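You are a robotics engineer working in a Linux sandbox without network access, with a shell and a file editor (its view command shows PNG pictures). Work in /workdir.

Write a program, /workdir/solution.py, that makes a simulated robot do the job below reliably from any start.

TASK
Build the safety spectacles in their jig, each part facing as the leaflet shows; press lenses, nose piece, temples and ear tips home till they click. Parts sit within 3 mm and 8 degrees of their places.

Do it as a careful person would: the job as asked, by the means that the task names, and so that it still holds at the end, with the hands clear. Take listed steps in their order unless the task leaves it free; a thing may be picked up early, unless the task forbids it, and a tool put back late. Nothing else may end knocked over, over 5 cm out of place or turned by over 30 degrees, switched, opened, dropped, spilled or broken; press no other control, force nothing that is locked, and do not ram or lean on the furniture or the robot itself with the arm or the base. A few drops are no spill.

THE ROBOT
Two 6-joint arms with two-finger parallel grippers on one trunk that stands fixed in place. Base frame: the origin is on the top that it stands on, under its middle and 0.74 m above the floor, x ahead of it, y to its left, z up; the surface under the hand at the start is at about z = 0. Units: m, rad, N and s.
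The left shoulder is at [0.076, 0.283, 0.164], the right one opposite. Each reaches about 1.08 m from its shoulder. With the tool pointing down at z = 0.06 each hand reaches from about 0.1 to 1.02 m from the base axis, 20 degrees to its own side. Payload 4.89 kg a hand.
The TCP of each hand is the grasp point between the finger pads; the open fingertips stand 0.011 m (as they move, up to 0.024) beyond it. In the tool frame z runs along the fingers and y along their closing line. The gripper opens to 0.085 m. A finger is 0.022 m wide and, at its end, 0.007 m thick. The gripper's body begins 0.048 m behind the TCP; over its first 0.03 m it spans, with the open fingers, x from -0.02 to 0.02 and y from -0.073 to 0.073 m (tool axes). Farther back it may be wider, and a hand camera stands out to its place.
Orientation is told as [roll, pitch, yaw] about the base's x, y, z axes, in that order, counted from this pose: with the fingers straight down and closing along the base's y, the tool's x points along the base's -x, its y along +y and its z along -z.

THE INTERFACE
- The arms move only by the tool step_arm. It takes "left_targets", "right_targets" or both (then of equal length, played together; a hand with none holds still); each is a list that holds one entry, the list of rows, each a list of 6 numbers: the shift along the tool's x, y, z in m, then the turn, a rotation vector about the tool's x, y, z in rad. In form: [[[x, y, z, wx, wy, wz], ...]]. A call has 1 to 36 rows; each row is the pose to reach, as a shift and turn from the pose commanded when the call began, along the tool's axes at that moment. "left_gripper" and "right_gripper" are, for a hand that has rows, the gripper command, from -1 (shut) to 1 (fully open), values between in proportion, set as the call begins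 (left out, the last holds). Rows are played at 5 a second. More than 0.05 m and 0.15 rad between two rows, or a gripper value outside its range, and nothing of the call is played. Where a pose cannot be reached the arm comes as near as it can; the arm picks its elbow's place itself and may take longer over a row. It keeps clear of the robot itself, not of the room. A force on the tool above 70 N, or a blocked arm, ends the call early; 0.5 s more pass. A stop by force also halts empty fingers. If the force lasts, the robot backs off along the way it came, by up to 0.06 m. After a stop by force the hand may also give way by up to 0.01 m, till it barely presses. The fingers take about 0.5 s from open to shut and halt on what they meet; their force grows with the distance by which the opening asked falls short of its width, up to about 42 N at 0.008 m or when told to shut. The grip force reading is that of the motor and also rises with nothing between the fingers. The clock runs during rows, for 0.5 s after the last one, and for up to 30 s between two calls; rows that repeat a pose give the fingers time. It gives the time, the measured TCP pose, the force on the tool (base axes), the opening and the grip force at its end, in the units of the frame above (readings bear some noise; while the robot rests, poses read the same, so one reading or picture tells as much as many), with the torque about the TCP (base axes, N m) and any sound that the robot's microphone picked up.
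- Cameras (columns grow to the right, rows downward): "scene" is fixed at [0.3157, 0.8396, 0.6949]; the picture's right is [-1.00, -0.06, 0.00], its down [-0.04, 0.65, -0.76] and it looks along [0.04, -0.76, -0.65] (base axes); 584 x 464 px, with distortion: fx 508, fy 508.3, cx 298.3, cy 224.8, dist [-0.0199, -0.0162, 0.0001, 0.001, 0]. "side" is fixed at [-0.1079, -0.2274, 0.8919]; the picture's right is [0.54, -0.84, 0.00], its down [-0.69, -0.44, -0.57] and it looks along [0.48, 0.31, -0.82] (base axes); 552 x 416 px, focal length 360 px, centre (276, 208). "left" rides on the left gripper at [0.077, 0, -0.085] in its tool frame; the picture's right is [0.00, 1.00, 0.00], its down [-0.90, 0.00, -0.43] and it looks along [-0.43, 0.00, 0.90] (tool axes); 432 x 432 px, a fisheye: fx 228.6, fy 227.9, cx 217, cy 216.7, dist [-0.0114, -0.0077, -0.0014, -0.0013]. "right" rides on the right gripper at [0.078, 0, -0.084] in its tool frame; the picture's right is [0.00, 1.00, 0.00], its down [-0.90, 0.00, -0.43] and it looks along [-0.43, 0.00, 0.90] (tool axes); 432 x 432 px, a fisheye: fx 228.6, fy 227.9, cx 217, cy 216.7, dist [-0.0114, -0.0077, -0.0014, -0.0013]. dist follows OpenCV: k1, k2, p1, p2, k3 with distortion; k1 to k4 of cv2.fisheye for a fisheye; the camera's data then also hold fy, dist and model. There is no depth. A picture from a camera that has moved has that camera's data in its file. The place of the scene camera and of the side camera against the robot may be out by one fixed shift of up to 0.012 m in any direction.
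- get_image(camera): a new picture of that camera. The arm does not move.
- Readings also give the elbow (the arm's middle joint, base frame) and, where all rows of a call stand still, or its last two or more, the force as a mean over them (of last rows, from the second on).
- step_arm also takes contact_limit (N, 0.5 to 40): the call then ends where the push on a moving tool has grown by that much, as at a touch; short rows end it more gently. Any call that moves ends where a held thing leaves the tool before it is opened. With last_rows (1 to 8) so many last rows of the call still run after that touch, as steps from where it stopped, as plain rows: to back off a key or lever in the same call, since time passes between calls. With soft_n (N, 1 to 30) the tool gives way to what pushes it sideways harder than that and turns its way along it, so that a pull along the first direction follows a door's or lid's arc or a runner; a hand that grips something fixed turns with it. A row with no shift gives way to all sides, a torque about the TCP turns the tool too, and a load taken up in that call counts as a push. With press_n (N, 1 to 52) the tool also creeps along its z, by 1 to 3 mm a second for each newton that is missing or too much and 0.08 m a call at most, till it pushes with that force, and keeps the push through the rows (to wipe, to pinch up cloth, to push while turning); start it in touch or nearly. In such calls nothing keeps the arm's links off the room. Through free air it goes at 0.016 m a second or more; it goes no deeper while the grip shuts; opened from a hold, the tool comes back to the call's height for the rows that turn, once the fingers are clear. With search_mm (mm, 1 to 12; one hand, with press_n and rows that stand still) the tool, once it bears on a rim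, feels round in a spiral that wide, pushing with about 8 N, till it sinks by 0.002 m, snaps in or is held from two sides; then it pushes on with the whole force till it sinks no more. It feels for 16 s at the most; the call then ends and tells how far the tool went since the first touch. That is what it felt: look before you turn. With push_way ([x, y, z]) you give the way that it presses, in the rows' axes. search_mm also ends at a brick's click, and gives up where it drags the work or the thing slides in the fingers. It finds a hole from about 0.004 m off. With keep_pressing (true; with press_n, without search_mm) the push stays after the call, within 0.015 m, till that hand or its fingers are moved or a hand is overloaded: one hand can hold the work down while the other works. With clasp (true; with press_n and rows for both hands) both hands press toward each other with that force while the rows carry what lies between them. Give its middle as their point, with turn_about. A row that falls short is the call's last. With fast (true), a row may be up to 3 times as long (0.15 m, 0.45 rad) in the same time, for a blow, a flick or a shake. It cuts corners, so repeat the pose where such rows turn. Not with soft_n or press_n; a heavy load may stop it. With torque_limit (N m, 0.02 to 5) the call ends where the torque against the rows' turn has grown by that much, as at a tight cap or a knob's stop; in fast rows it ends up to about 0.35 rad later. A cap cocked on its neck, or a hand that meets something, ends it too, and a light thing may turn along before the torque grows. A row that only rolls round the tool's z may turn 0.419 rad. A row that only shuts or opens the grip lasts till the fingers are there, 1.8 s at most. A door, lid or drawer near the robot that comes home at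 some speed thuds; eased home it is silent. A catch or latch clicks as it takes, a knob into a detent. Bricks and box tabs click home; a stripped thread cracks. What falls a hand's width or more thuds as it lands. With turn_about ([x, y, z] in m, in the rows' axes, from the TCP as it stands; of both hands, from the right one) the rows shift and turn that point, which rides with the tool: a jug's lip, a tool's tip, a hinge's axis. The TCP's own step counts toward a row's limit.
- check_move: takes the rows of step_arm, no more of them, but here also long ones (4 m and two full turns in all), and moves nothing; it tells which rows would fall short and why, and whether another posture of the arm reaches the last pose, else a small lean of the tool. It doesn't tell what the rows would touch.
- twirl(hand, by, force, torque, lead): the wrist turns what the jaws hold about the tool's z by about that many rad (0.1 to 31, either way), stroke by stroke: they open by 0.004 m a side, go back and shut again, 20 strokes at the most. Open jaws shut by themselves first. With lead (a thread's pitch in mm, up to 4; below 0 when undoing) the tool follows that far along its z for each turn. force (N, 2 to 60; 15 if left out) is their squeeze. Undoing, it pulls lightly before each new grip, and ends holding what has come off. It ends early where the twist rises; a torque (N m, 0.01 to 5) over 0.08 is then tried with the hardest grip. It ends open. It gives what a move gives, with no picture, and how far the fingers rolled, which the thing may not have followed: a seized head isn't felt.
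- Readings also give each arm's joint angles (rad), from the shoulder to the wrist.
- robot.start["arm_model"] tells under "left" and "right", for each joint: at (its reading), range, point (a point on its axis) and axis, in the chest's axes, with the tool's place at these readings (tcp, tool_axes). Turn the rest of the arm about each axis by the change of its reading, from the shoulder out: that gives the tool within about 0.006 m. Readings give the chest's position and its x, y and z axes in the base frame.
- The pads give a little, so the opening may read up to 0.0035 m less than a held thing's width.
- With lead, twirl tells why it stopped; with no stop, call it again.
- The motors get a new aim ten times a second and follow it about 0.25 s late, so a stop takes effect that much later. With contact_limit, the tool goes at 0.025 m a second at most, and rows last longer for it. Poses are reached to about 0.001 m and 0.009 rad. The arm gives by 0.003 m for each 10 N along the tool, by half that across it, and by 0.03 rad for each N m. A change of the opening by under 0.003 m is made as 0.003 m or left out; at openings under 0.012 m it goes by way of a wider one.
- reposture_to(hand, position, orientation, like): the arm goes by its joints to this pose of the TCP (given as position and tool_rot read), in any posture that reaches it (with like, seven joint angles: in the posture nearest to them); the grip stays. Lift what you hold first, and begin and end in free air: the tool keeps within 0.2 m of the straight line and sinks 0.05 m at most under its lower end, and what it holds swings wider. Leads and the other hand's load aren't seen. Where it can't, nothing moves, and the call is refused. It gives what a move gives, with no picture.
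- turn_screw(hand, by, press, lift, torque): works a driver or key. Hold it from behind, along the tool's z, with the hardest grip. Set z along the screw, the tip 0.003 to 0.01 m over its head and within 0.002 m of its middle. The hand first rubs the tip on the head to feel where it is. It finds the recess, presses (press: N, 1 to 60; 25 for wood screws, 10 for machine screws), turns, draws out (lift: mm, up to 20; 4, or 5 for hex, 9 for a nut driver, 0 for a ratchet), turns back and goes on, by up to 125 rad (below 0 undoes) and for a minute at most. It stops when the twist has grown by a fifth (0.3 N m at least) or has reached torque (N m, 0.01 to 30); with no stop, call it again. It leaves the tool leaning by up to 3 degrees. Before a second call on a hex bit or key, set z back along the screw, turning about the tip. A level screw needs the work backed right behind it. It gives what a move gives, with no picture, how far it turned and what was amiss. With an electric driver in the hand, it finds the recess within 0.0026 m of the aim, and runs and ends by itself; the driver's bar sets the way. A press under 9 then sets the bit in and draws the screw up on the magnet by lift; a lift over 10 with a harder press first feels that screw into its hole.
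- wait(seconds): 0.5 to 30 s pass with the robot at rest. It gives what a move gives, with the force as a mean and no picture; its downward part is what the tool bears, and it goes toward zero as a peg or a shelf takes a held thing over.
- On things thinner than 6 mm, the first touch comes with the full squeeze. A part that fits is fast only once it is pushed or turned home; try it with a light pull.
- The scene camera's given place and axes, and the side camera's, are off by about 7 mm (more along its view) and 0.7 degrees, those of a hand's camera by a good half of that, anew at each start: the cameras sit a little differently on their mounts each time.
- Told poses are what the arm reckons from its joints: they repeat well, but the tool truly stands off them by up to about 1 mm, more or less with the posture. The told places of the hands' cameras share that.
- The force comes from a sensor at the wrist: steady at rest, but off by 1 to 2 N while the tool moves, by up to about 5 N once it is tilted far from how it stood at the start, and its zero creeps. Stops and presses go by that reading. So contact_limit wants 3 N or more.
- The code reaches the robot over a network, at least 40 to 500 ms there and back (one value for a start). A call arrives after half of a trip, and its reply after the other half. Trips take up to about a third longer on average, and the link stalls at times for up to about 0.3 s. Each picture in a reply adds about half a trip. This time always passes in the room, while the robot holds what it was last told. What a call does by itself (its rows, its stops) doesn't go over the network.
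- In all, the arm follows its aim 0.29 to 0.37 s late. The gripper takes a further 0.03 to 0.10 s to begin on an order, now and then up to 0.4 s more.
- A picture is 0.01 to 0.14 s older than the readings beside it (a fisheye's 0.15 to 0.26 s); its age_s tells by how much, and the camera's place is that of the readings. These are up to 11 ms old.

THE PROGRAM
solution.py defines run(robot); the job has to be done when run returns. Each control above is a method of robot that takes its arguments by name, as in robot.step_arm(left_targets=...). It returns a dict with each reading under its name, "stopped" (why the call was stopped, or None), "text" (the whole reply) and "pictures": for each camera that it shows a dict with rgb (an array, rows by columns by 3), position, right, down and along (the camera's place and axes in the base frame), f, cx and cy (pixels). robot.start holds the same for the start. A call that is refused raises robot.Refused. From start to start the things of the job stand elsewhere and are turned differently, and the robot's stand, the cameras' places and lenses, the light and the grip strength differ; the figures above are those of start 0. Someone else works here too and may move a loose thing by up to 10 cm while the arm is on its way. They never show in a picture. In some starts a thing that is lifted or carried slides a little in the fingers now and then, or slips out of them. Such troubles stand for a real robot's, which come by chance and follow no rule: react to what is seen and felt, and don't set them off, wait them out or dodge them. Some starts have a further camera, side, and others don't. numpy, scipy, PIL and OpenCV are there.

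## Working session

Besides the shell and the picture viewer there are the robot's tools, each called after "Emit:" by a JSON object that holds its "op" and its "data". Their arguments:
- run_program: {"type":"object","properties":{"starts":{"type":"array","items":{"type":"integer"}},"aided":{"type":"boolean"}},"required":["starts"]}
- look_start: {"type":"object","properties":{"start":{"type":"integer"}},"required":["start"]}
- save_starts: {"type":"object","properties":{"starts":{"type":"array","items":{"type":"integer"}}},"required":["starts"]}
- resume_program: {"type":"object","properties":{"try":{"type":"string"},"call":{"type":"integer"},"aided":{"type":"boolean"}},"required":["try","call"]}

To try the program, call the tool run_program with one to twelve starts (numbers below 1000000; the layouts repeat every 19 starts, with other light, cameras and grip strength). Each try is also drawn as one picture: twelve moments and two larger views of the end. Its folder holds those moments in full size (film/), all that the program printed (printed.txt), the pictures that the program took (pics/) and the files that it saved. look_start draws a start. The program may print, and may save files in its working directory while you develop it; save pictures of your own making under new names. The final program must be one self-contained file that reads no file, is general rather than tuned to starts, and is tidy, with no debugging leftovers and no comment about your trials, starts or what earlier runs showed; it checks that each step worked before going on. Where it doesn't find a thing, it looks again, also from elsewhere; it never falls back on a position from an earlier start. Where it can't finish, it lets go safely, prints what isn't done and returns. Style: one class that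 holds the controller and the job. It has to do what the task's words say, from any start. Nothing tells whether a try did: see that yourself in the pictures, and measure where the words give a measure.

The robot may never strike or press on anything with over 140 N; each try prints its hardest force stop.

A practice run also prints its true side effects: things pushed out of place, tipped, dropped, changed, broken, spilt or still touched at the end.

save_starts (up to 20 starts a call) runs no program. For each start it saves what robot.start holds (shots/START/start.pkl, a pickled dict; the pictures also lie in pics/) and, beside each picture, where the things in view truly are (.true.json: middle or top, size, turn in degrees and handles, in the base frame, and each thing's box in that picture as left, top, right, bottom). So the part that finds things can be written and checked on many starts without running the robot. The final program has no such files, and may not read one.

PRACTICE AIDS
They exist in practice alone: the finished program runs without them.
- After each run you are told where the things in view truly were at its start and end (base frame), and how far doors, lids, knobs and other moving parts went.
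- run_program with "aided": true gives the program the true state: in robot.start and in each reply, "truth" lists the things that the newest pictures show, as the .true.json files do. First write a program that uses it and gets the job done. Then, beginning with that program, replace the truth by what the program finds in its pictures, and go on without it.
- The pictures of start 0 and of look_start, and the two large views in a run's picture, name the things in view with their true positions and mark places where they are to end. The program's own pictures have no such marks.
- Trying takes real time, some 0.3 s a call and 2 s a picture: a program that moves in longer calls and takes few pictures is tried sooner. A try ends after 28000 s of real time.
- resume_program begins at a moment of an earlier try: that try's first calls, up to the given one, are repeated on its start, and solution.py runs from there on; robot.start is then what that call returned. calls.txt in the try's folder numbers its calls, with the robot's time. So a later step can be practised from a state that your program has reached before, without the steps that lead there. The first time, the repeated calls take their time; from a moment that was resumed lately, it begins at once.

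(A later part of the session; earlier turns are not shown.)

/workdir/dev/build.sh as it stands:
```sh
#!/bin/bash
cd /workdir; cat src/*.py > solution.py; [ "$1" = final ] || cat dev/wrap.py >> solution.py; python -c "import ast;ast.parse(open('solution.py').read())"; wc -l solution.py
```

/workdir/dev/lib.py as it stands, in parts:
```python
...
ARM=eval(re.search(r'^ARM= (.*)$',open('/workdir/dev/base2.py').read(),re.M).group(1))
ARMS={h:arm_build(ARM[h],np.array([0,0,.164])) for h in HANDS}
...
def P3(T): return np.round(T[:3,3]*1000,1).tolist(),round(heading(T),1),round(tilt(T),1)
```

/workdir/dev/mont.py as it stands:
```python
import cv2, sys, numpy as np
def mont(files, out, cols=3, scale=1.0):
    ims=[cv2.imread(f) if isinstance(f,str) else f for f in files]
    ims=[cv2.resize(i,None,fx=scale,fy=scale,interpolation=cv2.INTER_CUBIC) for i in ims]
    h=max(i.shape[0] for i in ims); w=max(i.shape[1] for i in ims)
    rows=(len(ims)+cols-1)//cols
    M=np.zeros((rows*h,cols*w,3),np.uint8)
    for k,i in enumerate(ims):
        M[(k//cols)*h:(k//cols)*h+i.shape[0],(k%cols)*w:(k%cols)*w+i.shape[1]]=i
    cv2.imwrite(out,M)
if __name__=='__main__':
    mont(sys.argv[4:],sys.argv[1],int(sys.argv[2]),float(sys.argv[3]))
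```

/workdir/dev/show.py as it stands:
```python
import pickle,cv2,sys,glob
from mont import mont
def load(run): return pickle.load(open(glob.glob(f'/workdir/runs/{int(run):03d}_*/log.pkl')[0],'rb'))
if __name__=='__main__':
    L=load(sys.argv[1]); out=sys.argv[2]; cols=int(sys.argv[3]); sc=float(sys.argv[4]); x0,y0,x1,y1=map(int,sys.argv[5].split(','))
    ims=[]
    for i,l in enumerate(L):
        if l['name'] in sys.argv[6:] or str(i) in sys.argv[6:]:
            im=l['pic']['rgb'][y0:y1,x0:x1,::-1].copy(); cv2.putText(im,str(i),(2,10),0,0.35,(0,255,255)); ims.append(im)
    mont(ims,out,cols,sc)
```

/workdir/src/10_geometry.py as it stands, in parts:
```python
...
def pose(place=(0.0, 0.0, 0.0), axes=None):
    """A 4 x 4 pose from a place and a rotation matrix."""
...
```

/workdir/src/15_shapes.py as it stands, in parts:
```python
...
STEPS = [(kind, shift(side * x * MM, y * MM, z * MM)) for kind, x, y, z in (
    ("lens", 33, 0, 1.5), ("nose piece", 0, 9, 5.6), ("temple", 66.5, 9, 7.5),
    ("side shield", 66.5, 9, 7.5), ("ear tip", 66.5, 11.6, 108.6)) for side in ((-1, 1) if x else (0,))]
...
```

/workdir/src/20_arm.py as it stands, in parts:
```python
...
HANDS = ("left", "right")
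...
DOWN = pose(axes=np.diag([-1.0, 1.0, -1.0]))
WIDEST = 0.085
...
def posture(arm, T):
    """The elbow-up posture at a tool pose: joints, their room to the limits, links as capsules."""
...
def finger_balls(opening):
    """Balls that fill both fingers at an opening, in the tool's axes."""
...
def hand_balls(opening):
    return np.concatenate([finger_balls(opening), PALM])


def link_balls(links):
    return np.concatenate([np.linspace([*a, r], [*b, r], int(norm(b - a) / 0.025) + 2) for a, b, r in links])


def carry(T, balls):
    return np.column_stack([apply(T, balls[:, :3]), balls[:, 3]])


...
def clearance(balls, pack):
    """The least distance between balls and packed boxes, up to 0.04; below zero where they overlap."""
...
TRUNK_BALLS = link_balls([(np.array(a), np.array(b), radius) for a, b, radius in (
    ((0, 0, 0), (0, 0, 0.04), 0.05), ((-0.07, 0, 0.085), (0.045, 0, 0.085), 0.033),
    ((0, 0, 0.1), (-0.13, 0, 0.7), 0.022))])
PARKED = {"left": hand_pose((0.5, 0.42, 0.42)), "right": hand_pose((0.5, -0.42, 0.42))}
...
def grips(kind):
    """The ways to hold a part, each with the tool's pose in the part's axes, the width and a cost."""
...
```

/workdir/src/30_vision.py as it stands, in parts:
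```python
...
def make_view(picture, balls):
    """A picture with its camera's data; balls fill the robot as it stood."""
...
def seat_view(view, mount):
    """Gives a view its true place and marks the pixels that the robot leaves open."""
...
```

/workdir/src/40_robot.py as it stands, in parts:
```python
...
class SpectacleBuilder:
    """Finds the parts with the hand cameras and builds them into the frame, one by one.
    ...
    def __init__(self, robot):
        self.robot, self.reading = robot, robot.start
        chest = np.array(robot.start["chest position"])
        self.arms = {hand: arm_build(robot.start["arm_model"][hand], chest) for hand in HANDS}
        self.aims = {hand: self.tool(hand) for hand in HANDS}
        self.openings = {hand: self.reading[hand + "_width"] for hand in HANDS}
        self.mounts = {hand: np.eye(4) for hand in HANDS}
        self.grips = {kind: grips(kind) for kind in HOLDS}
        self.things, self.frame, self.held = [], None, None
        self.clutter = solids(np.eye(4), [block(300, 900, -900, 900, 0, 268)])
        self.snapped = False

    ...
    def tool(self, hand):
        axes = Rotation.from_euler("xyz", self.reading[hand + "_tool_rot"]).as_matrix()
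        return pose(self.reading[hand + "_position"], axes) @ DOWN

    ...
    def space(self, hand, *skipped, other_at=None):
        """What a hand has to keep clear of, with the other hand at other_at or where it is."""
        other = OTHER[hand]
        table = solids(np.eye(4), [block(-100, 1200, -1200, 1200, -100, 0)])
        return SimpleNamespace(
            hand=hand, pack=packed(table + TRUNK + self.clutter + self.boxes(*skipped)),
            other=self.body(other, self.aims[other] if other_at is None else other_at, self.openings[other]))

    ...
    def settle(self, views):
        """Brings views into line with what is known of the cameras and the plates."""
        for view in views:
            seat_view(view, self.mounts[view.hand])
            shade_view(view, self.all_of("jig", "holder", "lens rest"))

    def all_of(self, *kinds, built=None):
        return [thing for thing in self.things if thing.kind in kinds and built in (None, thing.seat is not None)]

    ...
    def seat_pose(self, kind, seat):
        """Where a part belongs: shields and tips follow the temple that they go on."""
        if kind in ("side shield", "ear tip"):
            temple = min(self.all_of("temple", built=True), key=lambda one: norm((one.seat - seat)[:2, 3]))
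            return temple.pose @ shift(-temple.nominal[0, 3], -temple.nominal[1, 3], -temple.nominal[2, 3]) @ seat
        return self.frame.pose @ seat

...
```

```bash
cd /workdir && sed -n 331,620p src/40_robot.py; cat dev/wrap.py; cat dev/lib.py
```

```text
            if max(leans) < (65 if part.kind in STANDING else 95) and (grip.builds or not building):
                options.append((grip.cost + sum((lean / 40) ** 2 for lean in leans), grip))
        for gap_each_side, (cost, grip) in sorted(itertools.product((0.007, 0.0035), options),
                                                  key=lambda option: option[1][0] - 200 * option[0]):
            wide, loose = grip.width + 2 * gap_each_side, grip.width + 0.007
            taking, leaving = start @ grip.tool, end @ grip.tool
            if all(refused.get((hand, grip.group), 0) > 2 for hand in hands) or any(
                    clearance(carry(T, finger_balls(opening)), pack) < 0.0006 for T, opening in (
                        (taking, grip.width), (leaving, grip.width), (taking, wide), (leaving, loose))):
                continue
            for hand in hands:
                if refused.get((hand, grip.group), 0) <= 2:
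                    if (self.passable(spaces[hand], taking, hand_balls(wide), APPROACH[part.kind])
                            and self.passable(spaces[hand], leaving, hand_balls(loose), height)):
                        return SimpleNamespace(hand=hand, tool=grip.tool, width=grip.width, opening=wide,
                                               cost=cost, part=part, end=end, building=building)
                    refused[hand, grip.group] = refused.get((hand, grip.group), 0) + 1
        return None

    def plan(self, part, goal, hands):
        """A grip that takes a part to its goal or, failing that, to a better place to take it from."""
        height = RIM[part.kind] + 0.03
        direct = self.choose_grip(part, part.pose, goal, height, hands, True)
        if direct or part.kind not in STANDING:
            return direct
        pack = self.space("left", part).pack
        spots = [spot for spot in lattice((0.18, -0.3, 0.045), (0.46, 0.3, 0.045), 0.04).reshape(-1, 3)
                 if clearance(np.array([[*spot, 0.035]]), packed(TRUNK + self.clutter + self.boxes(part))) > 0.025]
        spots.sort(key=lambda spot: norm(2 * spot - goal[:3, 3] - part.pose[:3, 3]))
        for index, rest in enumerate(RESTS[part.kind]):
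            if index and (rest[2, :3] @ part.pose[2, :3] > 0.5 or rest[2, 2] < -0.5):
                continue
            for spot, yaw in itertools.product(spots[:12:3], (0, 45, -45, 90, -90, 135, -135, 180)):
                T = turn("z", heading(goal) + yaw) @ rest
                T[:3, 3] = (spot - centre(part.kind, T)) * [1, 1, 0]
                T[2, 3] = -apply(T, np.concatenate(SHAPES[part.kind]))[:, 2].min()
                first = self.choose_grip(part, part.pose, T, 0.03, hands, False)
                if first and (index or self.choose_grip(part, T, goal, height, HANDS, True)):
                    return first
        return None

    # ------------------------------------------------------------ handling

    def pick(self, plan, views):
        """Takes a part, after a last look from just above it."""
        hand, part = plan.hand, plan.part
        height = APPROACH[part.kind]
        self.set_fingers(hand, plan.opening)
        self.travel(hand, shift(z=height) @ part.pose @ plan.tool)
        view, before = self.look(hand), part.pose
        there = fit(SHAPES[part.kind], COLOURS[part.kind], before, [view], freedom(before, (1.5, 1.5, 0.5, 1, 1, 2)),
                    self.boxes(part), (4, 2))
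        if there.count > 20 and there.support < (0.15 if part.kind == "side shield" else 0.35):
            raise RuntimeError(f"the {part.kind} has moved")
        self.refine(part, views + [view])
        target = part.pose @ plan.tool
        self.aims[hand] = self.tool(hand)
        self.play(hand, straight(self.aims[hand], shift(z=height - 0.005) @ target, 0.005))
        if self.feel(hand, shift(z=0.002) @ target, 0.004) or self.feel(hand, target, 0.001):
            if self.tool(hand)[2, 3] > target[2, 3] + 0.002:
                self.rise(hand, height)
                raise RuntimeError(f"the fingers met something by the {part.kind}")
        self.set_fingers(hand, 0.0)
        plan.tool = inverse(part.pose) @ self.tool(hand)
        plan.tool = self.centred(plan)
        if abs(self.reading[hand + "_width"] - plan.width) > 0.003:
            self.set_fingers(hand, plan.opening)
            self.rise(hand, height)
            raise RuntimeError(f"the grip on the {part.kind} missed")
        self.held = plan
        self.rise(hand, 0.035, 0.006)
        self.check_hold()

    def centred(self, plan):
        """A grip's tool pose once the closing pads have squared the part up between them."""
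        T = inverse(plan.tool)
        axis = T[:3, np.abs(T[1, :3]).argmax()]
        square = twist(np.concatenate([np.zeros(3), np.cross(axis * np.sign(axis[1]), (0, 1, 0))]))
        pad = shift(z=finger_reach(plan.width) - 0.004)
        T = pad @ square @ inverse(pad) @ T
        x, y, z = apply(T, skin(plan.part.kind)).T
        held = y[(np.abs(x) < 0.011) & (z < finger_reach(plan.width))]
        return inverse(shift(y=-(held.min() + held.max()) / 2 if len(held) else 0.0) @ T)

    def check_hold(self):
        plan = self.held
        if self.reading[plan.hand + "_width"] < 0.5 * plan.width:
            self.things = [thing for thing in self.things if thing is not plan.part]
            self.held = None
            raise RuntimeError(f"the {plan.part.kind} slipped out of the fingers")

    def let_go(self, height):
        """Opens the fingers a little and leaves straight up."""
        plan, self.held = self.held, None
        plan.part.pose = self.tool(plan.hand) @ inverse(plan.tool)
        self.set_fingers(plan.hand, plan.width + 0.008)
        self.rise(plan.hand, height)

    def set_down(self, plan):
        target = plan.end @ plan.tool
        self.travel(plan.hand, shift(z=0.03) @ target)
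        self.check_hold()
        self.feel(plan.hand, shift(z=0.005) @ target, 0.005) or self.feel(plan.hand, shift(z=-0.004) @ target, 0.001)
        self.let_go(0.04)

    def seat_pose(self, kind, seat):
        """Where a part belongs: shields and tips follow the temple that they go on."""
        if kind in ("side shield", "ear tip"):
            temple = min(self.all_of("temple", built=True), key=lambda one: norm((one.seat - seat)[:2, 3]))
            return temple.pose @ shift(-temple.nominal[0, 3], -temple.nominal[1, 3], -temple.nominal[2, 3]) @ seat
        return self.frame.pose @ seat

    def track_frame(self, views):
        """Follows the frame, which has a little play in its jig."""
        T = self.frame.pose
        boxes = self.boxes(self.frame, *self.all_of("jig"))
        found = fit(SHAPES["frame"], "blue", T, views, freedom(T, (1.5, 1.5, 0.5, 0.1, 0.1, 0.7)), boxes, (5, 3, 2))
        if found.count > 60 and found.support < 0.35:
            raise RuntimeError("the frame is not where it was")
        self.place_frame(found.pose)

    def line_up(self, plan, seat):
        """Brings the held part over its seat, measuring both in one picture; gives the tool's goal."""
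        hand, part = plan.hand, plan.part
        self.travel(hand, shift(z=RIM[part.kind] + 0.028) @ self.seat_pose(part.kind, seat) @ plan.tool)
        self.check_hold()
        tool = self.tool(hand)
        part.pose = tool @ inverse(plan.tool)
        view = self.look(hand)
        self.track_frame([view])
        found = fit(SHAPES[part.kind], COLOURS[part.kind], part.pose, [view],
                    freedom(part.pose, (0.5, 0.5, 0.3, 0.2, 0.3, 0.3), tool @ shift(z=0.015)), (), (4, 3, 2))
        self.note("held", found, part)
        if found.support > 0.4:
            plan.tool = inverse(found.pose) @ tool
        return self.seat_pose(part.kind, seat) @ plan.tool

    def height_over(self, hand, goal):
        return self.tool(hand)[2, 3] - goal[2, 3]

    def press(self, hand, travel):
        """Pushes down harder and harder till a click is heard, then takes the push off again."""
        start, touch, idle = self.aims[hand], self.tool(hand), self.reading[hand + "_contact_force"][2]
        depth = travel + 0.005
        while not self.snapped and depth < travel + 0.03:
            if not self.play(hand, straight(self.aims[hand], shift(z=-depth) @ start, 0.002) + [shift(z=-depth) @ start]):
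                break
            push = self.reading[hand + "_contact_force"][2] - idle
            if push > 48:
                break
            depth += min(0.003, (53 - push) * 0.0003)
        self.note("press", push=self.reading[hand + "_contact_force"][2] - idle, sunk=self.height_over(hand, touch))
        self.play(hand, straight(self.aims[hand], shift(z=self.height_over(hand, touch)) @ start, 0.004))

    def press_on_top(self, hand, part):
        """Presses a part that lies in its seat with the shut fingers."""
        top = np.concatenate(SHAPES[part.kind])[:, 2].max()
        self.set_fingers(hand, 0.0)
        tool = self.aims[hand]
        target = pose(apply(part.pose, (0, 0, top + finger_reach(0.0))), tool[:3, :3])
        self.line(hand, shift(z=0.008) @ target, 0.008)
        self.feel(hand, shift(z=-0.004) @ target, 0.001)
        self.press(hand, CATCH[part.kind])
        self.rise(hand, 0.04)

    def enter(self, plan, seat):
        """Lowers the held part into the mouth of its seat and gives the tool's goal."""
        hand, kind = plan.hand, plan.part.kind
        inside = RIM[kind] - 0.01 if kind == "side shield" else (RIM[kind] + CATCH[kind]) / 2 + 0.0005
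        for dx, dy in ((0, 0), (0, 1.5), (0, -1.5), (1.5, 0), (-1.5, 0)):
            goal = self.line_up(plan, seat)
            mouth = nudge(goal, [*self.frame.pose[:3, :3] @ (dx, dy + 2.6 * (kind == "side shield"), 0) * MM, 0, 0, 0])
            self.aims[hand] = self.tool(hand)
            self.play(hand, straight(self.aims[hand], shift(z=RIM[kind] + 0.015) @ mouth, 0.005))
            if not self.feel(hand, shift(z=RIM[kind] + 0.004) @ mouth, 0.004):
                self.feel(hand, shift(z=RIM[kind] - 0.012) @ mouth, 0.001)
            self.note("touch", height=self.height_over(hand, goal))
            self.check_hold()
            if inside < self.height_over(hand, goal) < RIM[kind] + 0.003 and kind in ("nose piece", "temple"):
                self.play(hand, [self.aims[hand]] * 3, press_n=12, search_mm=4,
                          push_way=(-self.aims[hand][2, :3]).tolist())
                self.aims[hand] = self.tool(hand)
                self.note("search", height=self.height_over(hand, goal))
            if self.height_over(hand, goal) < inside:
                return goal
            self.rise(hand, 0.015, 0.003)
        raise RuntimeError(f"the {kind} does not go in")

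    def slide_on(self, plan, goal):
        """Guides a threaded shield down its tapering temple."""
        if not any(self.feel(plan.hand, shift(z=height) @ goal, stride)
                   for height, stride in ((0.075, 0.004), (0.006, 0.005))):
            self.feel(plan.hand, shift(z=-0.002) @ goal, 0.001)
        self.note("slid", height=self.height_over(plan.hand, goal))

    def build_in(self, plan, seat):
        """Puts the held part into its seat, presses it home and checks that it sits there."""
        hand, part = plan.hand, plan.part
        self.snapped = False
        goal = self.enter(plan, seat)
        if part.kind == "side shield":
            self.slide_on(plan, goal)
        elif part.kind != "lens":
            self.press(hand, CATCH[part.kind])
        self.let_go({"lens": 0.015, "temple": 0.065, "side shield": 0.12}.get(part.kind, 0.045))
        part.pose = self.seat_pose(part.kind, seat)
        if part.kind in ("lens", "nose piece") and not self.snapped:
            self.press_on_top(hand, part)
        if part.kind != "side shield" and not self.snapped:
            raise RuntimeError(f"the {part.kind} did not click")
        part.nominal, part.seat = seat, inverse(self.frame.pose) @ part.pose
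        if part.kind == "temple":
            self.set_fingers(hand, WIDEST)
            views = self.look_round(hand, apply(part.pose, (0, 0, 0.07)), 2, (), part.pose[:3, 0], part, 0.17)
            self.track_frame(views)
            found = fit(SHAPES["temple"], "striped", part.pose, views,
                        freedom(part.pose, (0.3, 0.3, 0.5, 1, 1, 1)), self.boxes(part), (5, 3, 2))
            self.note("temple", found, part)
            part.pose, part.seat = found.pose, inverse(self.frame.pose) @ found.pose

    def note(self, *what, **more):
        pass

    # ------------------------------------------------------------ the job

    def do_step(self, kind, seat):
        """Builds one part in, by way of other places on the table if it lies awkwardly."""
        if not self.all_of(kind, built=False):
            self.take_stock(self.overview())
        if not self.all_of(kind, built=False):
            raise RuntimeError(f"no {kind} is to be seen")
        goal = self.seat_pose(kind, seat)
        later = [self.frame.pose @ other for step, other in STEPS[sum(t.seat is not None for t in self.things) + 1:]
                 if step == kind]
        part = min(self.all_of(kind, built=False), key=lambda part: norm((part.pose - goal)[:3, 3]) - (
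            norm((part.pose - later[0])[:3, 3]) if later else 0))
        for _ in range(5):
            hands = sorted(HANDS, key=lambda hand: norm(self.arms[hand].base - (part.pose + goal)[:3, 3] / 2))
            plan = self.plan(part, goal, hands)
            hand = plan.hand if plan else min(HANDS, key=lambda hand: norm(self.arms[hand].base - part.pose[:3, 3]))
            self.park(OTHER[hand])
            self.set_fingers(hand, WIDEST)
            views = self.examine(hand, part)
            plan = self.plan(part, goal, [hand])
            if plan is None:
                continue
            self.note("plan", plan, part)
            self.pick(plan, views)
            if plan.building:
                return self.build_in(plan, seat)
            self.set_down(plan)
        raise RuntimeError(f"no grip takes the {kind} to its seat")

    def build(self):
        self.get_bearings()
        for number, (kind, seat) in enumerate(STEPS):
            for attempt in range(3):
                try:
                    self.do_step(kind, seat)
                    break
                except RuntimeError as trouble:
                    print(f"{kind}: {trouble}")
                    if self.held:
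                        return
            else:
                print("not done:", ", ".join(kind for kind, _ in STEPS[number:]))
                break
        for hand in HANDS:
            self.park(hand)


def run(robot):
    SpectacleBuilder(robot).build()


# ======== development wrapper: logging only
import pickle, time, traceback
_NM={'safety lens':'lens','safety frame temple':'temple','safety frame front':'frame','temple holder':'holder'}
class _Spy:
    def __init__(s,robot): s.r=robot; s.start=robot.start; s.log=[]; s.truth=[]; s.n=0; s.b=None; s.Refused=robot.Refused; s.t=0
    def __getattr__(s,name):
        def call(**kw):
            r=getattr(s.r,name)(**kw); s.n+=1; s.t=r.get('time',s.t)
            e=dict(n=s.n,call=name,kw=kw,read={k:v for k,v in r.items() if k not in('pictures','arm_model')})
            if name=='get_image':
                p=dict(r['pictures'][kw['camera']]); p['rgb']=cv2.imencode('.png',p['rgb'])[1]; e['pic']=p; s.truth=r.get('truth') or []
                b=s.b; e['things']=[dict(vars(t)) for t in b.things]; e['mounts']=dict(b.mounts); e['clutter']=b.clutter; e['where']=[f.name for f in traceback.extract_stack()][-6:-1]
                e['held']=b.held and dict(kind=b.held.part.kind,tool=b.held.tool,hand=b.held.hand,width=b.held.width)
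            else:
                ex=[l[:110] for l in r['text'].split('\n') if not l.startswith(('left_','right_','chest','time','left joints','right joints')) and 'changed by as much' not in l and l!='heard: snap']
                if ex: print('   !',s.n,ex)
            s.log.append(e); return r
        return call
def _err(spy,t):
    c=[x for x in spy.truth if _NM.get(x['name'],x['name'])==t.kind]
    if not c or t.kind not in HOLDS: return ''
    m=centre(t.kind,t.pose); x=min(c,key=lambda x:norm(x['centre']-m))
    return 'err %s y%d t%d'%(np.round((m-x['centre'])*1000,1).tolist(),round((heading(t.pose)-x['yaw']+180)%360-180),round(tilt(t.pose)-x['tilt']))
def _note(self,tag,a=None,part=None,**more):
    spy=self.robot; o=' '.join('%s %.1f'%(k,v if k=='push' else v*1000) for k,v in more.items())
    if tag=='plan': o='%s %s lean %d/%d w %.1f open %.0f cost %.1f score %.2f %s %s'%(part.kind,a.hand,180-tilt(part.pose@a.tool),180-tilt(a.end@a.tool),a.width*1000,a.opening*1000,a.cost,part.score,'' if a.building else 'VIA TABLE',_err(spy,part))
    elif a is not None: o='sup %.2f n %d moved %s %s'%(a.support,a.count,np.round(between(part.pose,a.pose)*1000,1).tolist(),_err(spy,SimpleNamespace(kind=part.kind,pose=a.pose)))
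    print(' ' if tag!='plan' else '',spy.n,tag,o,'snap' if tag=='press' and self.snapped else '')
SpectacleBuilder.note=_note
_stock=SpectacleBuilder.take_stock
def _take(self,views):
    _stock(self,views); spy=self.robot; keep=spy.truth; spy.truth=[x for e in spy.log if 'pic' in e for x in e['read'].get('truth') or []][::-1]
    print(spy.n,'stock',' | '.join('%s %.2f %s'%(t.kind[:4],t.score,_err(spy,t)[4:] or np.round(t.pose[:2,3]*1000).tolist()) for t in self.things if t.seat is None and t.kind in HOLDS),'clutter',len(self.clutter)); spy.truth=keep
SpectacleBuilder.take_stock=_take
def run(robot):
    spy=_Spy(robot); t0=time.time(); c0=time.process_time()
    try:
        spy.b=SpectacleBuilder(spy); spy.b.build()
    except Exception: print(traceback.format_exc()[-900:])
    pickle.dump(spy.log,open('log.pkl','wb'))
    print('END built %d calls %d sim %d real %d cpu %d'%(sum(t.seat is not None for t in spy.b.things),spy.n,spy.t,time.time()-t0,time.process_time()-c0))
import glob as _g
for _f in sorted(_g.glob('/workdir/src/*.py')): exec(compile(open(_f).read(),_f,'exec'))
from show import load
from mont import mont
from cam import View
def mkview(pic):
    R=np.array([pic['right'],pic['down'],pic['along']],float).T; u,_,vt=np.linalg.svd(R)
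    op=np.zeros(pic['rgb'].shape[:2],np.float32); cv2.circle(op,(int(pic['cx']),int(pic['cy'])),int(pic['f']*1.02),1,-1)
    return SimpleNamespace(rgb=pic['rgb'].astype(np.float32),told=pose(pic['position'],u@vt),focal=np.array([pic['f'],pic['fy']]),centre=np.array([pic['cx'],pic['cy']]),dist=np.array(pic['dist']),open=op)
def draw(view,shape,T,sc=4,pad=15,col=(0,255,255)):
    i,j,s,n=outline(view,shape,T); C=np.concatenate(shape); uv=pixels(view,apply(T,C[i]+s*(C[j]-C[i])))
    lo=np.clip(uv.min(0)-pad,0,9999).astype(int); hi=(uv.max(0)+pad).astype(int)
    im=cv2.resize(np.clip(view.rgb[lo[1]:hi[1],lo[0]:hi[0],::-1],0,255).astype(np.uint8),None,fx=sc,fy=sc,interpolation=cv2.INTER_CUBIC)
    for p in uv: cv2.circle(im,tuple(np.rint((p-lo+0.5)*sc-0.5).astype(int)),1,col,-1)
    return im
def shapefit(views,likes,build,x0,sig,reaches=(8,5,3,2,2,2)):
    """build(x)-> shape, list of camera-from-object poses"""
    x0=np.array(x0,float); x=x0.copy(); sig=np.array(sig,float)
    for reach in reaches:
        shape,Ts=build(x); C=np.concatenate(shape); obs=[]
        for v,l,T in zip(views,likes,Ts):
            i,j,s,n=outline(v,shape,T); uv=pixels(v,apply(T,C[i]+s*(C[j]-C[i]))); o,w,_=find_edges(v,l,uv,n,reach)
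            obs.append((i,j,s,n,uv+o[:,None]*n,w))
        def res(x):
            shape,Ts=build(x); C=np.concatenate(shape)
            return np.concatenate([((pixels(v,apply(T,C[i]+s*(C[j]-C[i])))-t)*n).sum(1) for v,T,(i,j,s,n,t,w) in zip(views,Ts,obs)])
        W=np.concatenate([o[5] for o in obs]); r=res(x)
        J=np.array([(res(x+e)-r)/0.01 for e in np.diag(sig*0.01)]).T; dz=np.zeros(len(x))
        for _ in range(5):
            w=W/(1+((r+J@dz)/(0.25*reach))**2)
            H=J.T@(J*w[:,None])+np.eye(len(x)); dz=-np.linalg.solve(H,J.T@(w*r)+(x-x0)/sig)
        x=x+dz*sig
    r=res(x); print('median px',np.median(np.abs(r[W>0.3])),'n',(W>0.3).sum(),'of',len(W))
    return x,np.sqrt(np.diag(np.linalg.inv(H)))*sig
import pickle,time,sys,re
ARM=eval(re.search(r'^ARM= (.*)$',open('/workdir/dev/base2.py').read(),re.M).group(1))
ARMS={h:arm_build(ARM[h],np.array([0,0,.164])) for h in HANDS}
TRUNKB=link_balls([(np.array([0,0,0.]),np.array([0,0,.04]),.05),(np.array([-.07,0,.085]),np.array([.045,0,.085]),.033),(np.array([0,0,.1]),np.array([-.13,0,.7]),.022)])
def oldview(l):
    b=[TRUNKB]
    for h in HANDS:
        b+=[link_balls(posture(ARMS[h],l['tool'][h]).links),carry(l['tool'][h],hand_balls(l['read'][h+'_width']))]
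    v=make_view(l['pic'],np.concatenate(b)); v.hand=l['cam']; v.name=l['name']; return v
def alltruth(L):
    T={}
    for l in L:
        for t in l['truth'] or []: T[(t['name'],tuple(t.get('centre',())))]=t
    return [T[k] for k in sorted(T)]
def overlay(v,extra=None):
    im=v.rgb[:,:,::-1].copy(); im[v.open<0.5]=im[v.open<0.5]*0.6+[100,0,100]; return np.clip(im,0,255).astype(np.uint8)
def P3(T): return np.round(T[:3,3]*1000,1).tolist(),round(heading(T),1),round(tilt(T),1)
```

Emit:
{"op": "run_program", "data": {"starts": [0], "aided": true}}

```text
start 0: the program ran to its end; ended at 1 s after 1 calls; force stops 0; side effects: none; picture: runs/016_start0/film.png
truly, at the start (base frame, m): side shield middle [0.184, -0.105, 0.017], turned 89.0 degrees; side shield middle [0.18, 0.041, 0.017], turned -112.0 degrees; nose piece middle [0.222, 0.096, 0.006], turned 90.0 degrees; safety lens middle [0.348, 0.402, 0.025], turned -109.0 degrees; safety frame temple middle [0.315, -0.035, 0.066], turned -111.0 degrees; ear tip middle [0.267, -0.145, 0.034], turned -111.0 degrees; safety lens middle [0.319, 0.317, 0.025], turned -109.0 degrees; safety frame temple middle [0.383, -0.061, 0.066], turned -111.0 degrees; ear tip middle [0.335, -0.171, 0.034], turned -111.0 degrees; leaflet middle [0.555, 0.065, 0.133], turned -92.0 degrees; sealed screw box middle [0.67, 0.674, 0.105], turned -86.0 degrees; temple holder middle [0.325, -0.103, 0.015], turned -111.0 degrees; sealed poly bag box middle [0.68, -0.37, 0.035], turned -93.0 degrees
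truly, at the end (base frame, m): side shield middle [0.184, -0.105, 0.017], turned 89.0 degrees; side shield middle [0.18, 0.041, 0.017], turned -112.0 degrees; nose piece middle [0.222, 0.096, 0.006], turned 90.0 degrees; safety lens middle [0.348, 0.402, 0.025], turned -109.0 degrees; safety frame temple middle [0.315, -0.035, 0.066], turned -111.0 degrees; ear tip middle [0.267, -0.145, 0.034], turned -111.0 degrees; safety lens middle [0.319, 0.317, 0.025], turned -109.0 degrees; safety frame temple middle [0.383, -0.061, 0.066], turned -111.0 degrees; ear tip middle [0.335, -0.171, 0.034], turned -111.0 degrees; leaflet middle [0.555, 0.065, 0.133], turned -92.0 degrees; sealed screw box middle [0.67, 0.674, 0.105], turned -86.0 degrees; temple holder middle [0.325, -0.103, 0.015], turned -111.0 degrees; sealed poly bag box middle [0.68, -0.37, 0.035], turned -93.0 degrees

    ~~~~~~~~~~~^^^^^^^^^^^^^^^^^^^^
  File "solution.py", line 963, in travel
    self.move(hand, way)
    ~~~~~~~~~^^^^^^^^^^^
  File "solution.py", line 869, in move
    done = self.play(hand, poses + poses[-1:] * 2)
  File "solution.py", line 859, in play
    self.reading = self.robot.step_arm(
                   ~~~~~~~~~~~~~~~~~~~^
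        **self.rows(hand, some), **{hand + "_gripper": 2 * self.openings[hand] / WIDEST - 1}, **limits)
        ^^^^^^^^^^^^^^^^^^^^^^^^^^^^^^^^^^^^^^^^^^^^^^^^^^^^^^^^^^^^^^^^^^^^^^^^^^^^^^^^^^^^^^^^^^^^^^^
  File "solution.py", line 1436, in call
    r=getattr(s.r,name)(**kw); s.n+=1; s.t=r.get('time',s.t)
           ~~~~~~~~~~~~^^
Refused: 1.0023529411764702 is not a number from -1 to 1

END built 0 calls 0 sim 0 real 1 cpu 1
```

```bash
cd /workdir && python - <<'E'
p='src/40_robot.py'; s=open(p).read()
s=s.replace('''self.openings = {hand: self.reading[hand + "_width"] for hand in HANDS}''','''self.openings = {hand: WIDEST for hand in HANDS}''')
open(p,'w').write(s)
E
dev/build.sh
```

```text
1469 solution.py
```

Emit:
{"op": "run_program", "data": {"starts": [0], "aided": true}}

```text
start 0: the program ran to its end; ended at 961 s after 199 calls; force stops 0; side effects: none; picture: runs/017_start0/film.png
truly, at the start (base frame, m): side shield middle [0.184, -0.105, 0.017], turned 89.0 degrees; side shield middle [0.18, 0.041, 0.017], turned -112.0 degrees; nose piece middle [0.222, 0.096, 0.006], turned 90.0 degrees; safety lens middle [0.348, 0.402, 0.025], turned -109.0 degrees; safety frame temple middle [0.315, -0.035, 0.066], turned -111.0 degrees; ear tip middle [0.267, -0.145, 0.034], turned -111.0 degrees; safety lens middle [0.319, 0.317, 0.025], turned -109.0 degrees; safety frame temple middle [0.383, -0.061, 0.066], turned -111.0 degrees; ear tip middle [0.335, -0.171, 0.034], turned -111.0 degrees; leaflet middle [0.555, 0.065, 0.133], turned -92.0 degrees; sealed screw box middle [0.67, 0.674, 0.105], turned -86.0 degrees; temple holder middle [0.325, -0.103, 0.015], turned -111.0 degrees; sealed poly bag box middle [0.68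, -0.37, 0.035], turned -93.0 degrees
truly, at the end (base frame, m): side shield middle [0.184, -0.105, 0.017], turned 89.0 degrees; side shield middle [0.18, 0.041, 0.017], turned -112.0 degrees; nose piece middle [0.222, 0.096, 0.006], turned 90.0 degrees; safety lens middle [0.179, 0.26, 0.017], turned -45.0 degrees; safety frame temple middle [0.315, -0.035, 0.066], turned -111.0 degrees; ear tip middle [0.267, -0.145, 0.034], turned -111.0 degrees; safety lens middle [0.419, 0.3, 0.017], turned -45.0 degrees; safety frame temple middle [0.383, -0.061, 0.066], turned -111.0 degrees; ear tip middle [0.335, -0.171, 0.034], turned -111.0 degrees; sealed poly bag box middle [0.68, -0.37, 0.035], turned -93.0 degrees; sealed screw box middle [0.67, 0.674, 0.105], turned -86.0 degrees
23 stock lens 0.89 [-0.3, -0.3, 0.0] y3 t6 | lens 0.89 [-0.1, -0.8, -0.3] y2 t5 | ear  0.85 [-0.1, -1.5, -1.1] y-1 t2 | ear  0.84 [-0.6, -0.7, -1.0] y-7 t3 | nose 0.57 [0.7, 0.2, 2.8] y69 t77 | temp 0.57 [0.7, -0.9, 19.6] y-14 t1 | temp 0.56 [2.3, -1.5, 18.8] y179 t4 | side 0.71 [0.0, -1.3, -1.0] y0 t2 | side 0.63 [-0.2, -0.9, -0.8] y-4 t2 clutter 25
47 stock lens 0.79 [0.5, -0.9, -0.5] y3 t0 | lens 0.75 [-0.2, -0.5, -0.9] y1 t2 | ear  0.84 [0.2, -1.1, -0.3] y-1 t1 | ear  0.79 [-0.3, -0.5, 0.1] y-4 t2 | nose 0.85 [0.5, -1.1, 0.3] y1 t1 | temp 0.63 [2.7, -1.4, 20.9] y174 t4 | temp 0.55 [2.9, -2.2, 9.2] y161 t4 | side 0.77 [0.8, -0.5, -0.4] y-2 t4 | side 0.76 [0.8, -0.7, -0.3] y3 t3 clutter 21
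 56 plan lens left lean 45/44 w 48.7 open 63 cost 3.2 score 0.98 VIA TABLE err [0.3, -1.0, -0.6] y0 t0 
lens: no grip takes the lens to its seat
 110 plan lens left lean 44/44 w 48.7 open 63 cost 3.0 score 0.87 VIA TABLE err [0.2, -0.6, -0.4] y0 t0 
lens: no grip takes the lens to its seat
lens: no grip takes the lens to its seat
not done: lens, lens, nose piece, temple, temple, side shield, side shield, ear tip, ear tip
END built 0 calls 199 sim 961 real 1545 cpu 719
```

```bash
cd /workdir && ls runs/017_start0 && head -c 1500 runs/017_start0/calls.txt
```

```text
calls.txt
film
film.png
log.pkl
pics
printed.txt
solution.py
1 4.4 s step_arm
2 5.9 s step_arm
3 9.3 s step_arm
4 9.5 s get_image
5 12.6 s step_arm
6 12.8 s get_image
7 18.0 s step_arm
8 19.3 s step_arm
9 19.5 s get_image
10 22.1 s step_arm
11 22.3 s get_image
12 27.4 s step_arm
13 29.7 s step_arm
14 31.3 s step_arm
15 34.5 s step_arm
16 34.6 s get_image
17 37.7 s step_arm
18 37.9 s get_image
19 43.0 s step_arm
20 44.3 s step_arm
21 44.5 s get_image
22 47.1 s step_arm
23 47.4 s get_image
24 69.6 s step_arm
25 70.7 s step_arm
26 70.9 s get_image
27 76.0 s step_arm
28 77.1 s step_arm
29 77.3 s get_image
30 82.5 s step_arm
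31 83.7 s step_arm
32 83.9 s get_image
33 87.2 s step_arm
34 87.4 s get_image
35 93.0 s step_arm
36 95.1 s step_arm
37 100.4 s step_arm
38 101.9 s step_arm
39 102.1 s get_image
40 107.3 s step_arm
41 109.8 s step_arm
42 110.0 s get_image
43 114.2 s step_arm
44 114.3 s get_image
45 119.5 s step_arm
46 122.2 s step_arm
47 122.4 s get_image
48 154.0 s step_arm
49 157.2 s step_arm
50 157.4 s get_image
51 162.5 s step_arm
52 163.8 s step_arm
53 164.0 s get_image
54 169.1 s step_arm
55 170.7 s step_arm
56 170.9 s get_image
57 202.6 s step_arm
58 205.8 s step_arm
59 206.0 s get_image
60 207.3 s step_arm
61 209.6 s step_arm
62 211.2 s step_arm
63 212.9 s step_arm
64 215.4 s step_arm
65 220.6 s step_arm
66 225.5 s step_arm
67 227.4 s step_arm
68 229.5 s step_arm
69 231.8 s step_arm
70 233.5 s step_arm
71 235.8 s step_arm
72 260.8 s step_arm
73 266.1 s step_arm
74 266.2 s get_image
75 271.4 s step_arm
76 272.4 s step_arm
77 272.6
```

View /workdir/runs/017_start0/film.png

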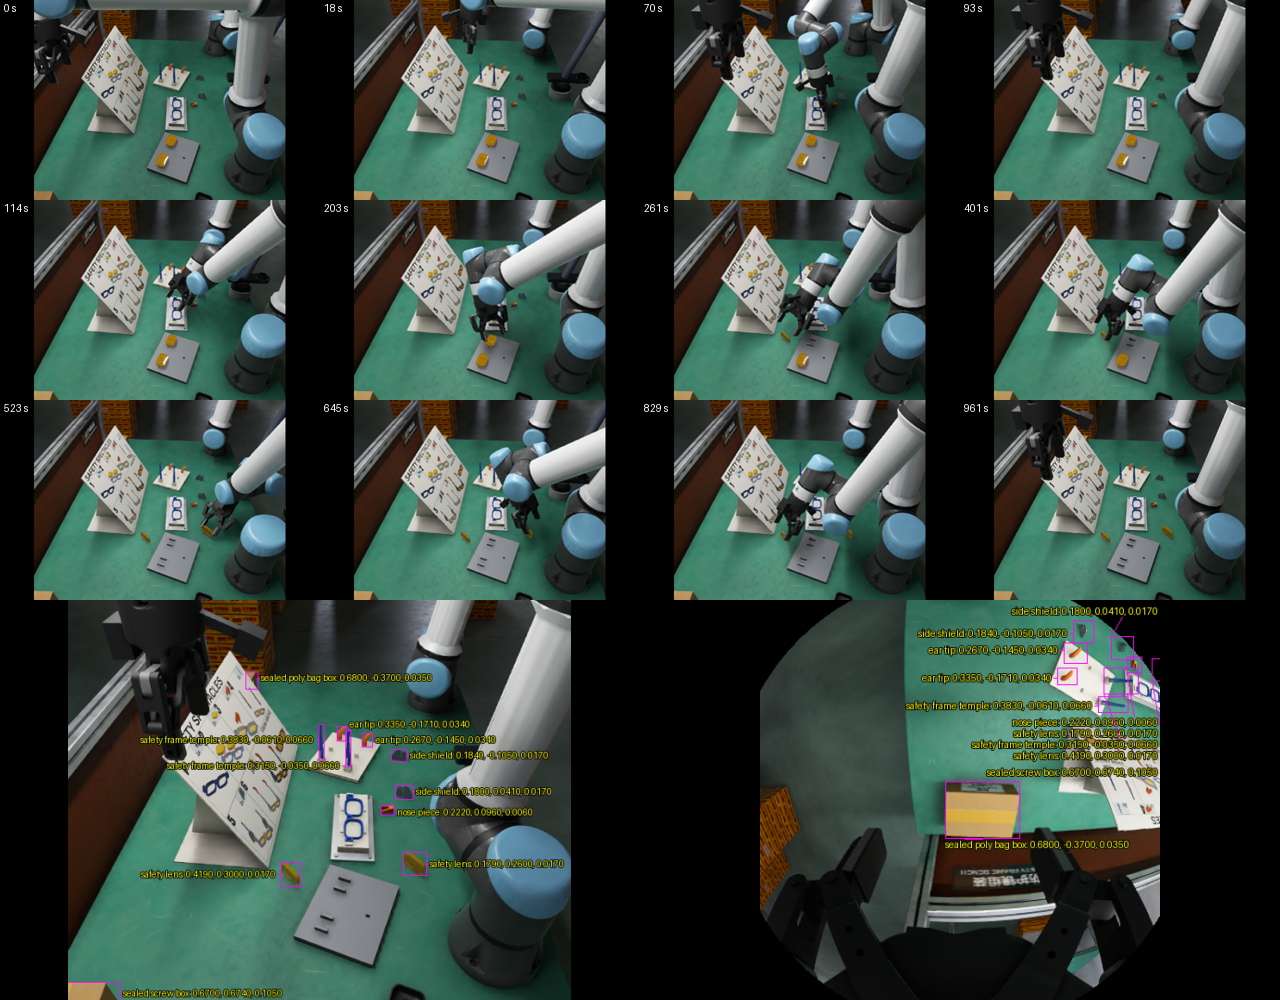

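```bash
cd /workdir && cat >> dev/lib.py <<'E'
def rlog(run):
    import glob
    return pickle.load(open(glob.glob('/workdir/runs/%s*/log.pkl'%run)[0],'rb'))
_GR={}
def builder(e):
    """an offline builder in the state of a logged picture"""
    start=dict(e['read']); start['arm_model']=ARM; start['chest position']=[0.0001,0,.164]
    b=SpectacleBuilder(SimpleNamespace(start=start))
    b.things=[SimpleNamespace(**t) for t in e['things']]; b.mounts=dict(e['mounts']); b.clutter=e['clutter']
    b.frame=([t for t in b.things if t.kind=='frame']+[None])[0]
    for h in HANDS: b.openings[h]=min(start[h+'_width'],WIDEST)
    return b
def logview(e,b=None):
    b0=builder_light(e); p=dict(e['pic']); p['rgb']=cv2.imdecode(p['rgb'],1)
    v=make_view(p,b0); v.hand=e['kw']['camera']; v.n=e['n']
    if b: b.settle([v])
    else: seat_view(v,e['mounts'][v.hand])
    return v
def toolof(read,h): return pose(read[h+'_position'],Rotation.from_euler('xyz',read[h+'_tool_rot']).as_matrix())@DOWN
def builder_light(e):
    b=[TRUNK_BALLS]
    for h in HANDS:
        T=toolof(e['read'],h); b+=[link_balls(posture(ARMS[h],T).links),carry(T,hand_balls(e['read'][h+'_width']))]
    return np.concatenate(b)
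E
cat > dev/p1.py <<'E'
from lib import *
L=rlog('017'); e=[x for x in L if x['n']==56][0]; b=builder(e)
for t in b.things: print(t.kind,P3(t.pose))
part=b.all_of('lens')[0]; goal=b.seat_pose('lens',STEPS[0][1])
sp=b.space('left',part,other_at=PARKED['right'])
for g in b.grips['lens']:
    if abs(g.group[1])<1 and g.group[2]==0:
        print(g.group,round(g.width*1000,1),np.round(g.tool[:3,3]*1000,1),[round(1000*clearance(carry(T@g.tool,finger_balls(o)),sp.pack),1) for T,o in((part.pose,g.width),(part.pose,g.width+.014),(goal,g.width),(goal,g.width+.007))])
E
cd dev && python p1.py
```

```text
Traceback (most recent call last):
  File "/workdir/dev/p1.py", line 2, in <module>
    L=rlog('017'); e=[x for x in L if x['n']==56][0]; b=builder(e)
                                                        ~~~~~~~^^^
  File "/workdir/dev/lib.py", line 59, in builder
    b=SpectacleBuilder(SimpleNamespace(start=start))
  File "/workdir/src/40_robot.py", line 15, in __init__
    self.aims = {hand: self.tool(hand) for hand in HANDS}
                       ~~~~~~~~~^^^^^^
  File "/workdir/src/40_robot.py", line 26, in tool
    axes = Rotation.from_euler("xyz", self.reading[hand + "_tool_rot"]).as_matrix()
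                                      ~~~~~~~~~~~~^^^^^^^^^^^^^^^^^^^^
KeyError: 'left_tool_rot'
```

```bash
cd /workdir/dev && python - <<'E'
from lib import *
L=rlog('017'); 
for e in L[53:56]: print(e['n'],e['call'],{k:(v if k!='truth' else len(v or [])) for k,v in e['read'].items()})
E
```

```text
54 step_arm {'stopped': None, 'text': "time: 169.1\nleft_position: [0.3138, 0.3257, 0.0797]\nleft_tool_rot: [-0.003, -0.576, 2.094]\nleft_contact_force: [0.6, 0.6, 0.8]\nleft_torque: [-0.11, 0.03, 0.1]\nleft_width: 0.0851\nleft_grasp_force: 0.0\nleft_joint angles: [0.22, -0.054, 0.0, 2.37, 1.904, 1.986, 2.403]\nleft_elbow: [0.0362, 0.4181, 0.588]\nright_position: [0.5001, -0.4198, 0.4201]\nright_tool_rot: [0.0, -0.002, -0.004]\nright_contact_force: [0.4, 0.2, -0.7]\nright_torque: [-0.06, 0.05, 0.0]\nright_width: 0.0851\nright_grasp_force: 0.0\nright_joint angles: [-0.309, -0.154, 0.0, 1.525, 1.372, 1.571, -0.305]\nright_elbow: [0.0, -0.3939, 0.584]\nleft joints allow a turn about the tool's z of: [5.411, -0.524]\nchest position: [0.0001, 0.0, 0.164]\nchest axes: [[1.0, 0.0, 0.0], [0.0, 1.0, 0.0], [0.0, 0.0, 1.0]]", 'time': 169.1, 'left_position': [0.3138, 0.3257, 0.0797], 'left_tool_rot': [-0.003, -0.576, 2.094], 'left_contact_force': [0.6, 0.6, 0.8], 'left_torque': [-0.11, 0.03, 0.1], 'left_width': 0.0851, 'left_grasp_force': 0.0, 'left_joint angles': [0.22, -0.054, 0.0, 2.37, 1.904, 1.986, 2.403], 'left_elbow': [0.0362, 0.4181, 0.588], 'right_position': [0.5001, -0.4198, 0.4201], 'right_tool_rot': [0.0, -0.002, -0.004], 'right_contact_force': [0.4, 0.2, -0.7], 'right_torque': [-0.06, 0.05, 0.0], 'right_width': 0.0851, 'right_grasp_force': 0.0, 'right_joint angles': [-0.309, -0.154, 0.0, 1.525, 1.372, 1.571, -0.305], 'right_elbow': [0.0, -0.3939, 0.584], "left joints allow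 a turn about the tool's z of": [5.411, -0.524], 'chest position': [0.0001, 0.0, 0.164], 'chest axes': [[1.0, 0.0, 0.0], [0.0, 1.0, 0.0], [0.0, 0.0, 1.0]], 'truth': 16}
55 step_arm {'stopped': None, 'text': "time: 170.7\nleft_position: [0.3137, 0.3257, 0.0796]\nleft_tool_rot: [-0.002, -0.576, 2.094]\nleft_contact_force: [0.9, 0.4, 0.6]\nleft_mean force: [0.61, 0.55, 0.81]\nleft_torque: [-0.07, 0.08, 0.11]\nleft_width: 0.0851\nleft_grasp_force: 0.1\nleft_joint angles: [0.22, -0.054, 0.0, 2.37, 1.902, 1.986, 2.402]\nleft_elbow: [0.0362, 0.4181, 0.588]\nright_position: [0.5001, -0.4198, 0.42]\nright_tool_rot: [0.0, -0.002, -0.004]\nright_contact_force: [0.1, 0.3, -0.7]\nright_mean force: [0.13, 0.51, -0.59]\nright_torque: [-0.07, 0.01, 0.0]\nright_width: 0.0851\nright_grasp_force: 0.0\nright_joint angles: [-0.309, -0.154, 0.0, 1.524, 1.372, 1.571, -0.305]\nright_elbow: [0.0, -0.3939, 0.584]\nleft joints allow a turn about the tool's z of: [5.411, -0.524]\nchest position: [0.0001, 0.0, 0.164]\nchest axes: [[1.0, 0.0, 0.0], [0.0, 1.0, 0.0], [0.0, 0.0, 1.0]]", 'time': 170.7, 'left_position': [0.3137, 0.3257, 0.0796], 'left_tool_rot': [-0.002, -0.576, 2.094], 'left_contact_force': [0.9, 0.4, 0.6], 'left_mean force': [0.61, 0.55, 0.81], 'left_torque': [-0.07, 0.08, 0.11], 'left_width': 0.0851, 'left_grasp_force': 0.1, 'left_joint angles': [0.22, -0.054, 0.0, 2.37, 1.902, 1.986, 2.402], 'left_elbow': [0.0362, 0.4181, 0.588], 'right_position': [0.5001, -0.4198, 0.42], 'right_tool_rot': [0.0, -0.002, -0.004], 'right_contact_force': [0.1, 0.3, -0.7], 'right_mean force': [0.13, 0.51, -0.59], 'right_torque': [-0.07, 0.01, 0.0], 'right_width': 0.0851, 'right_grasp_force': 0.0, 'right_joint angles': [-0.309, -0.154, 0.0, 1.524, 1.372, 1.571, -0.305], 'right_elbow': [0.0, -0.3939, 0.584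], "left joints allow a turn about the tool's z of": [5.411, -0.524], 'chest position': [0.0001, 0.0, 0.164], 'chest axes': [[1.0, 0.0, 0.0], [0.0, 1.0, 0.0], [0.0, 0.0, 1.0]], 'truth': 16}
56 get_image {'stopped': None, 'text': 'taken', 'taken': '', 'truth': 16}
```

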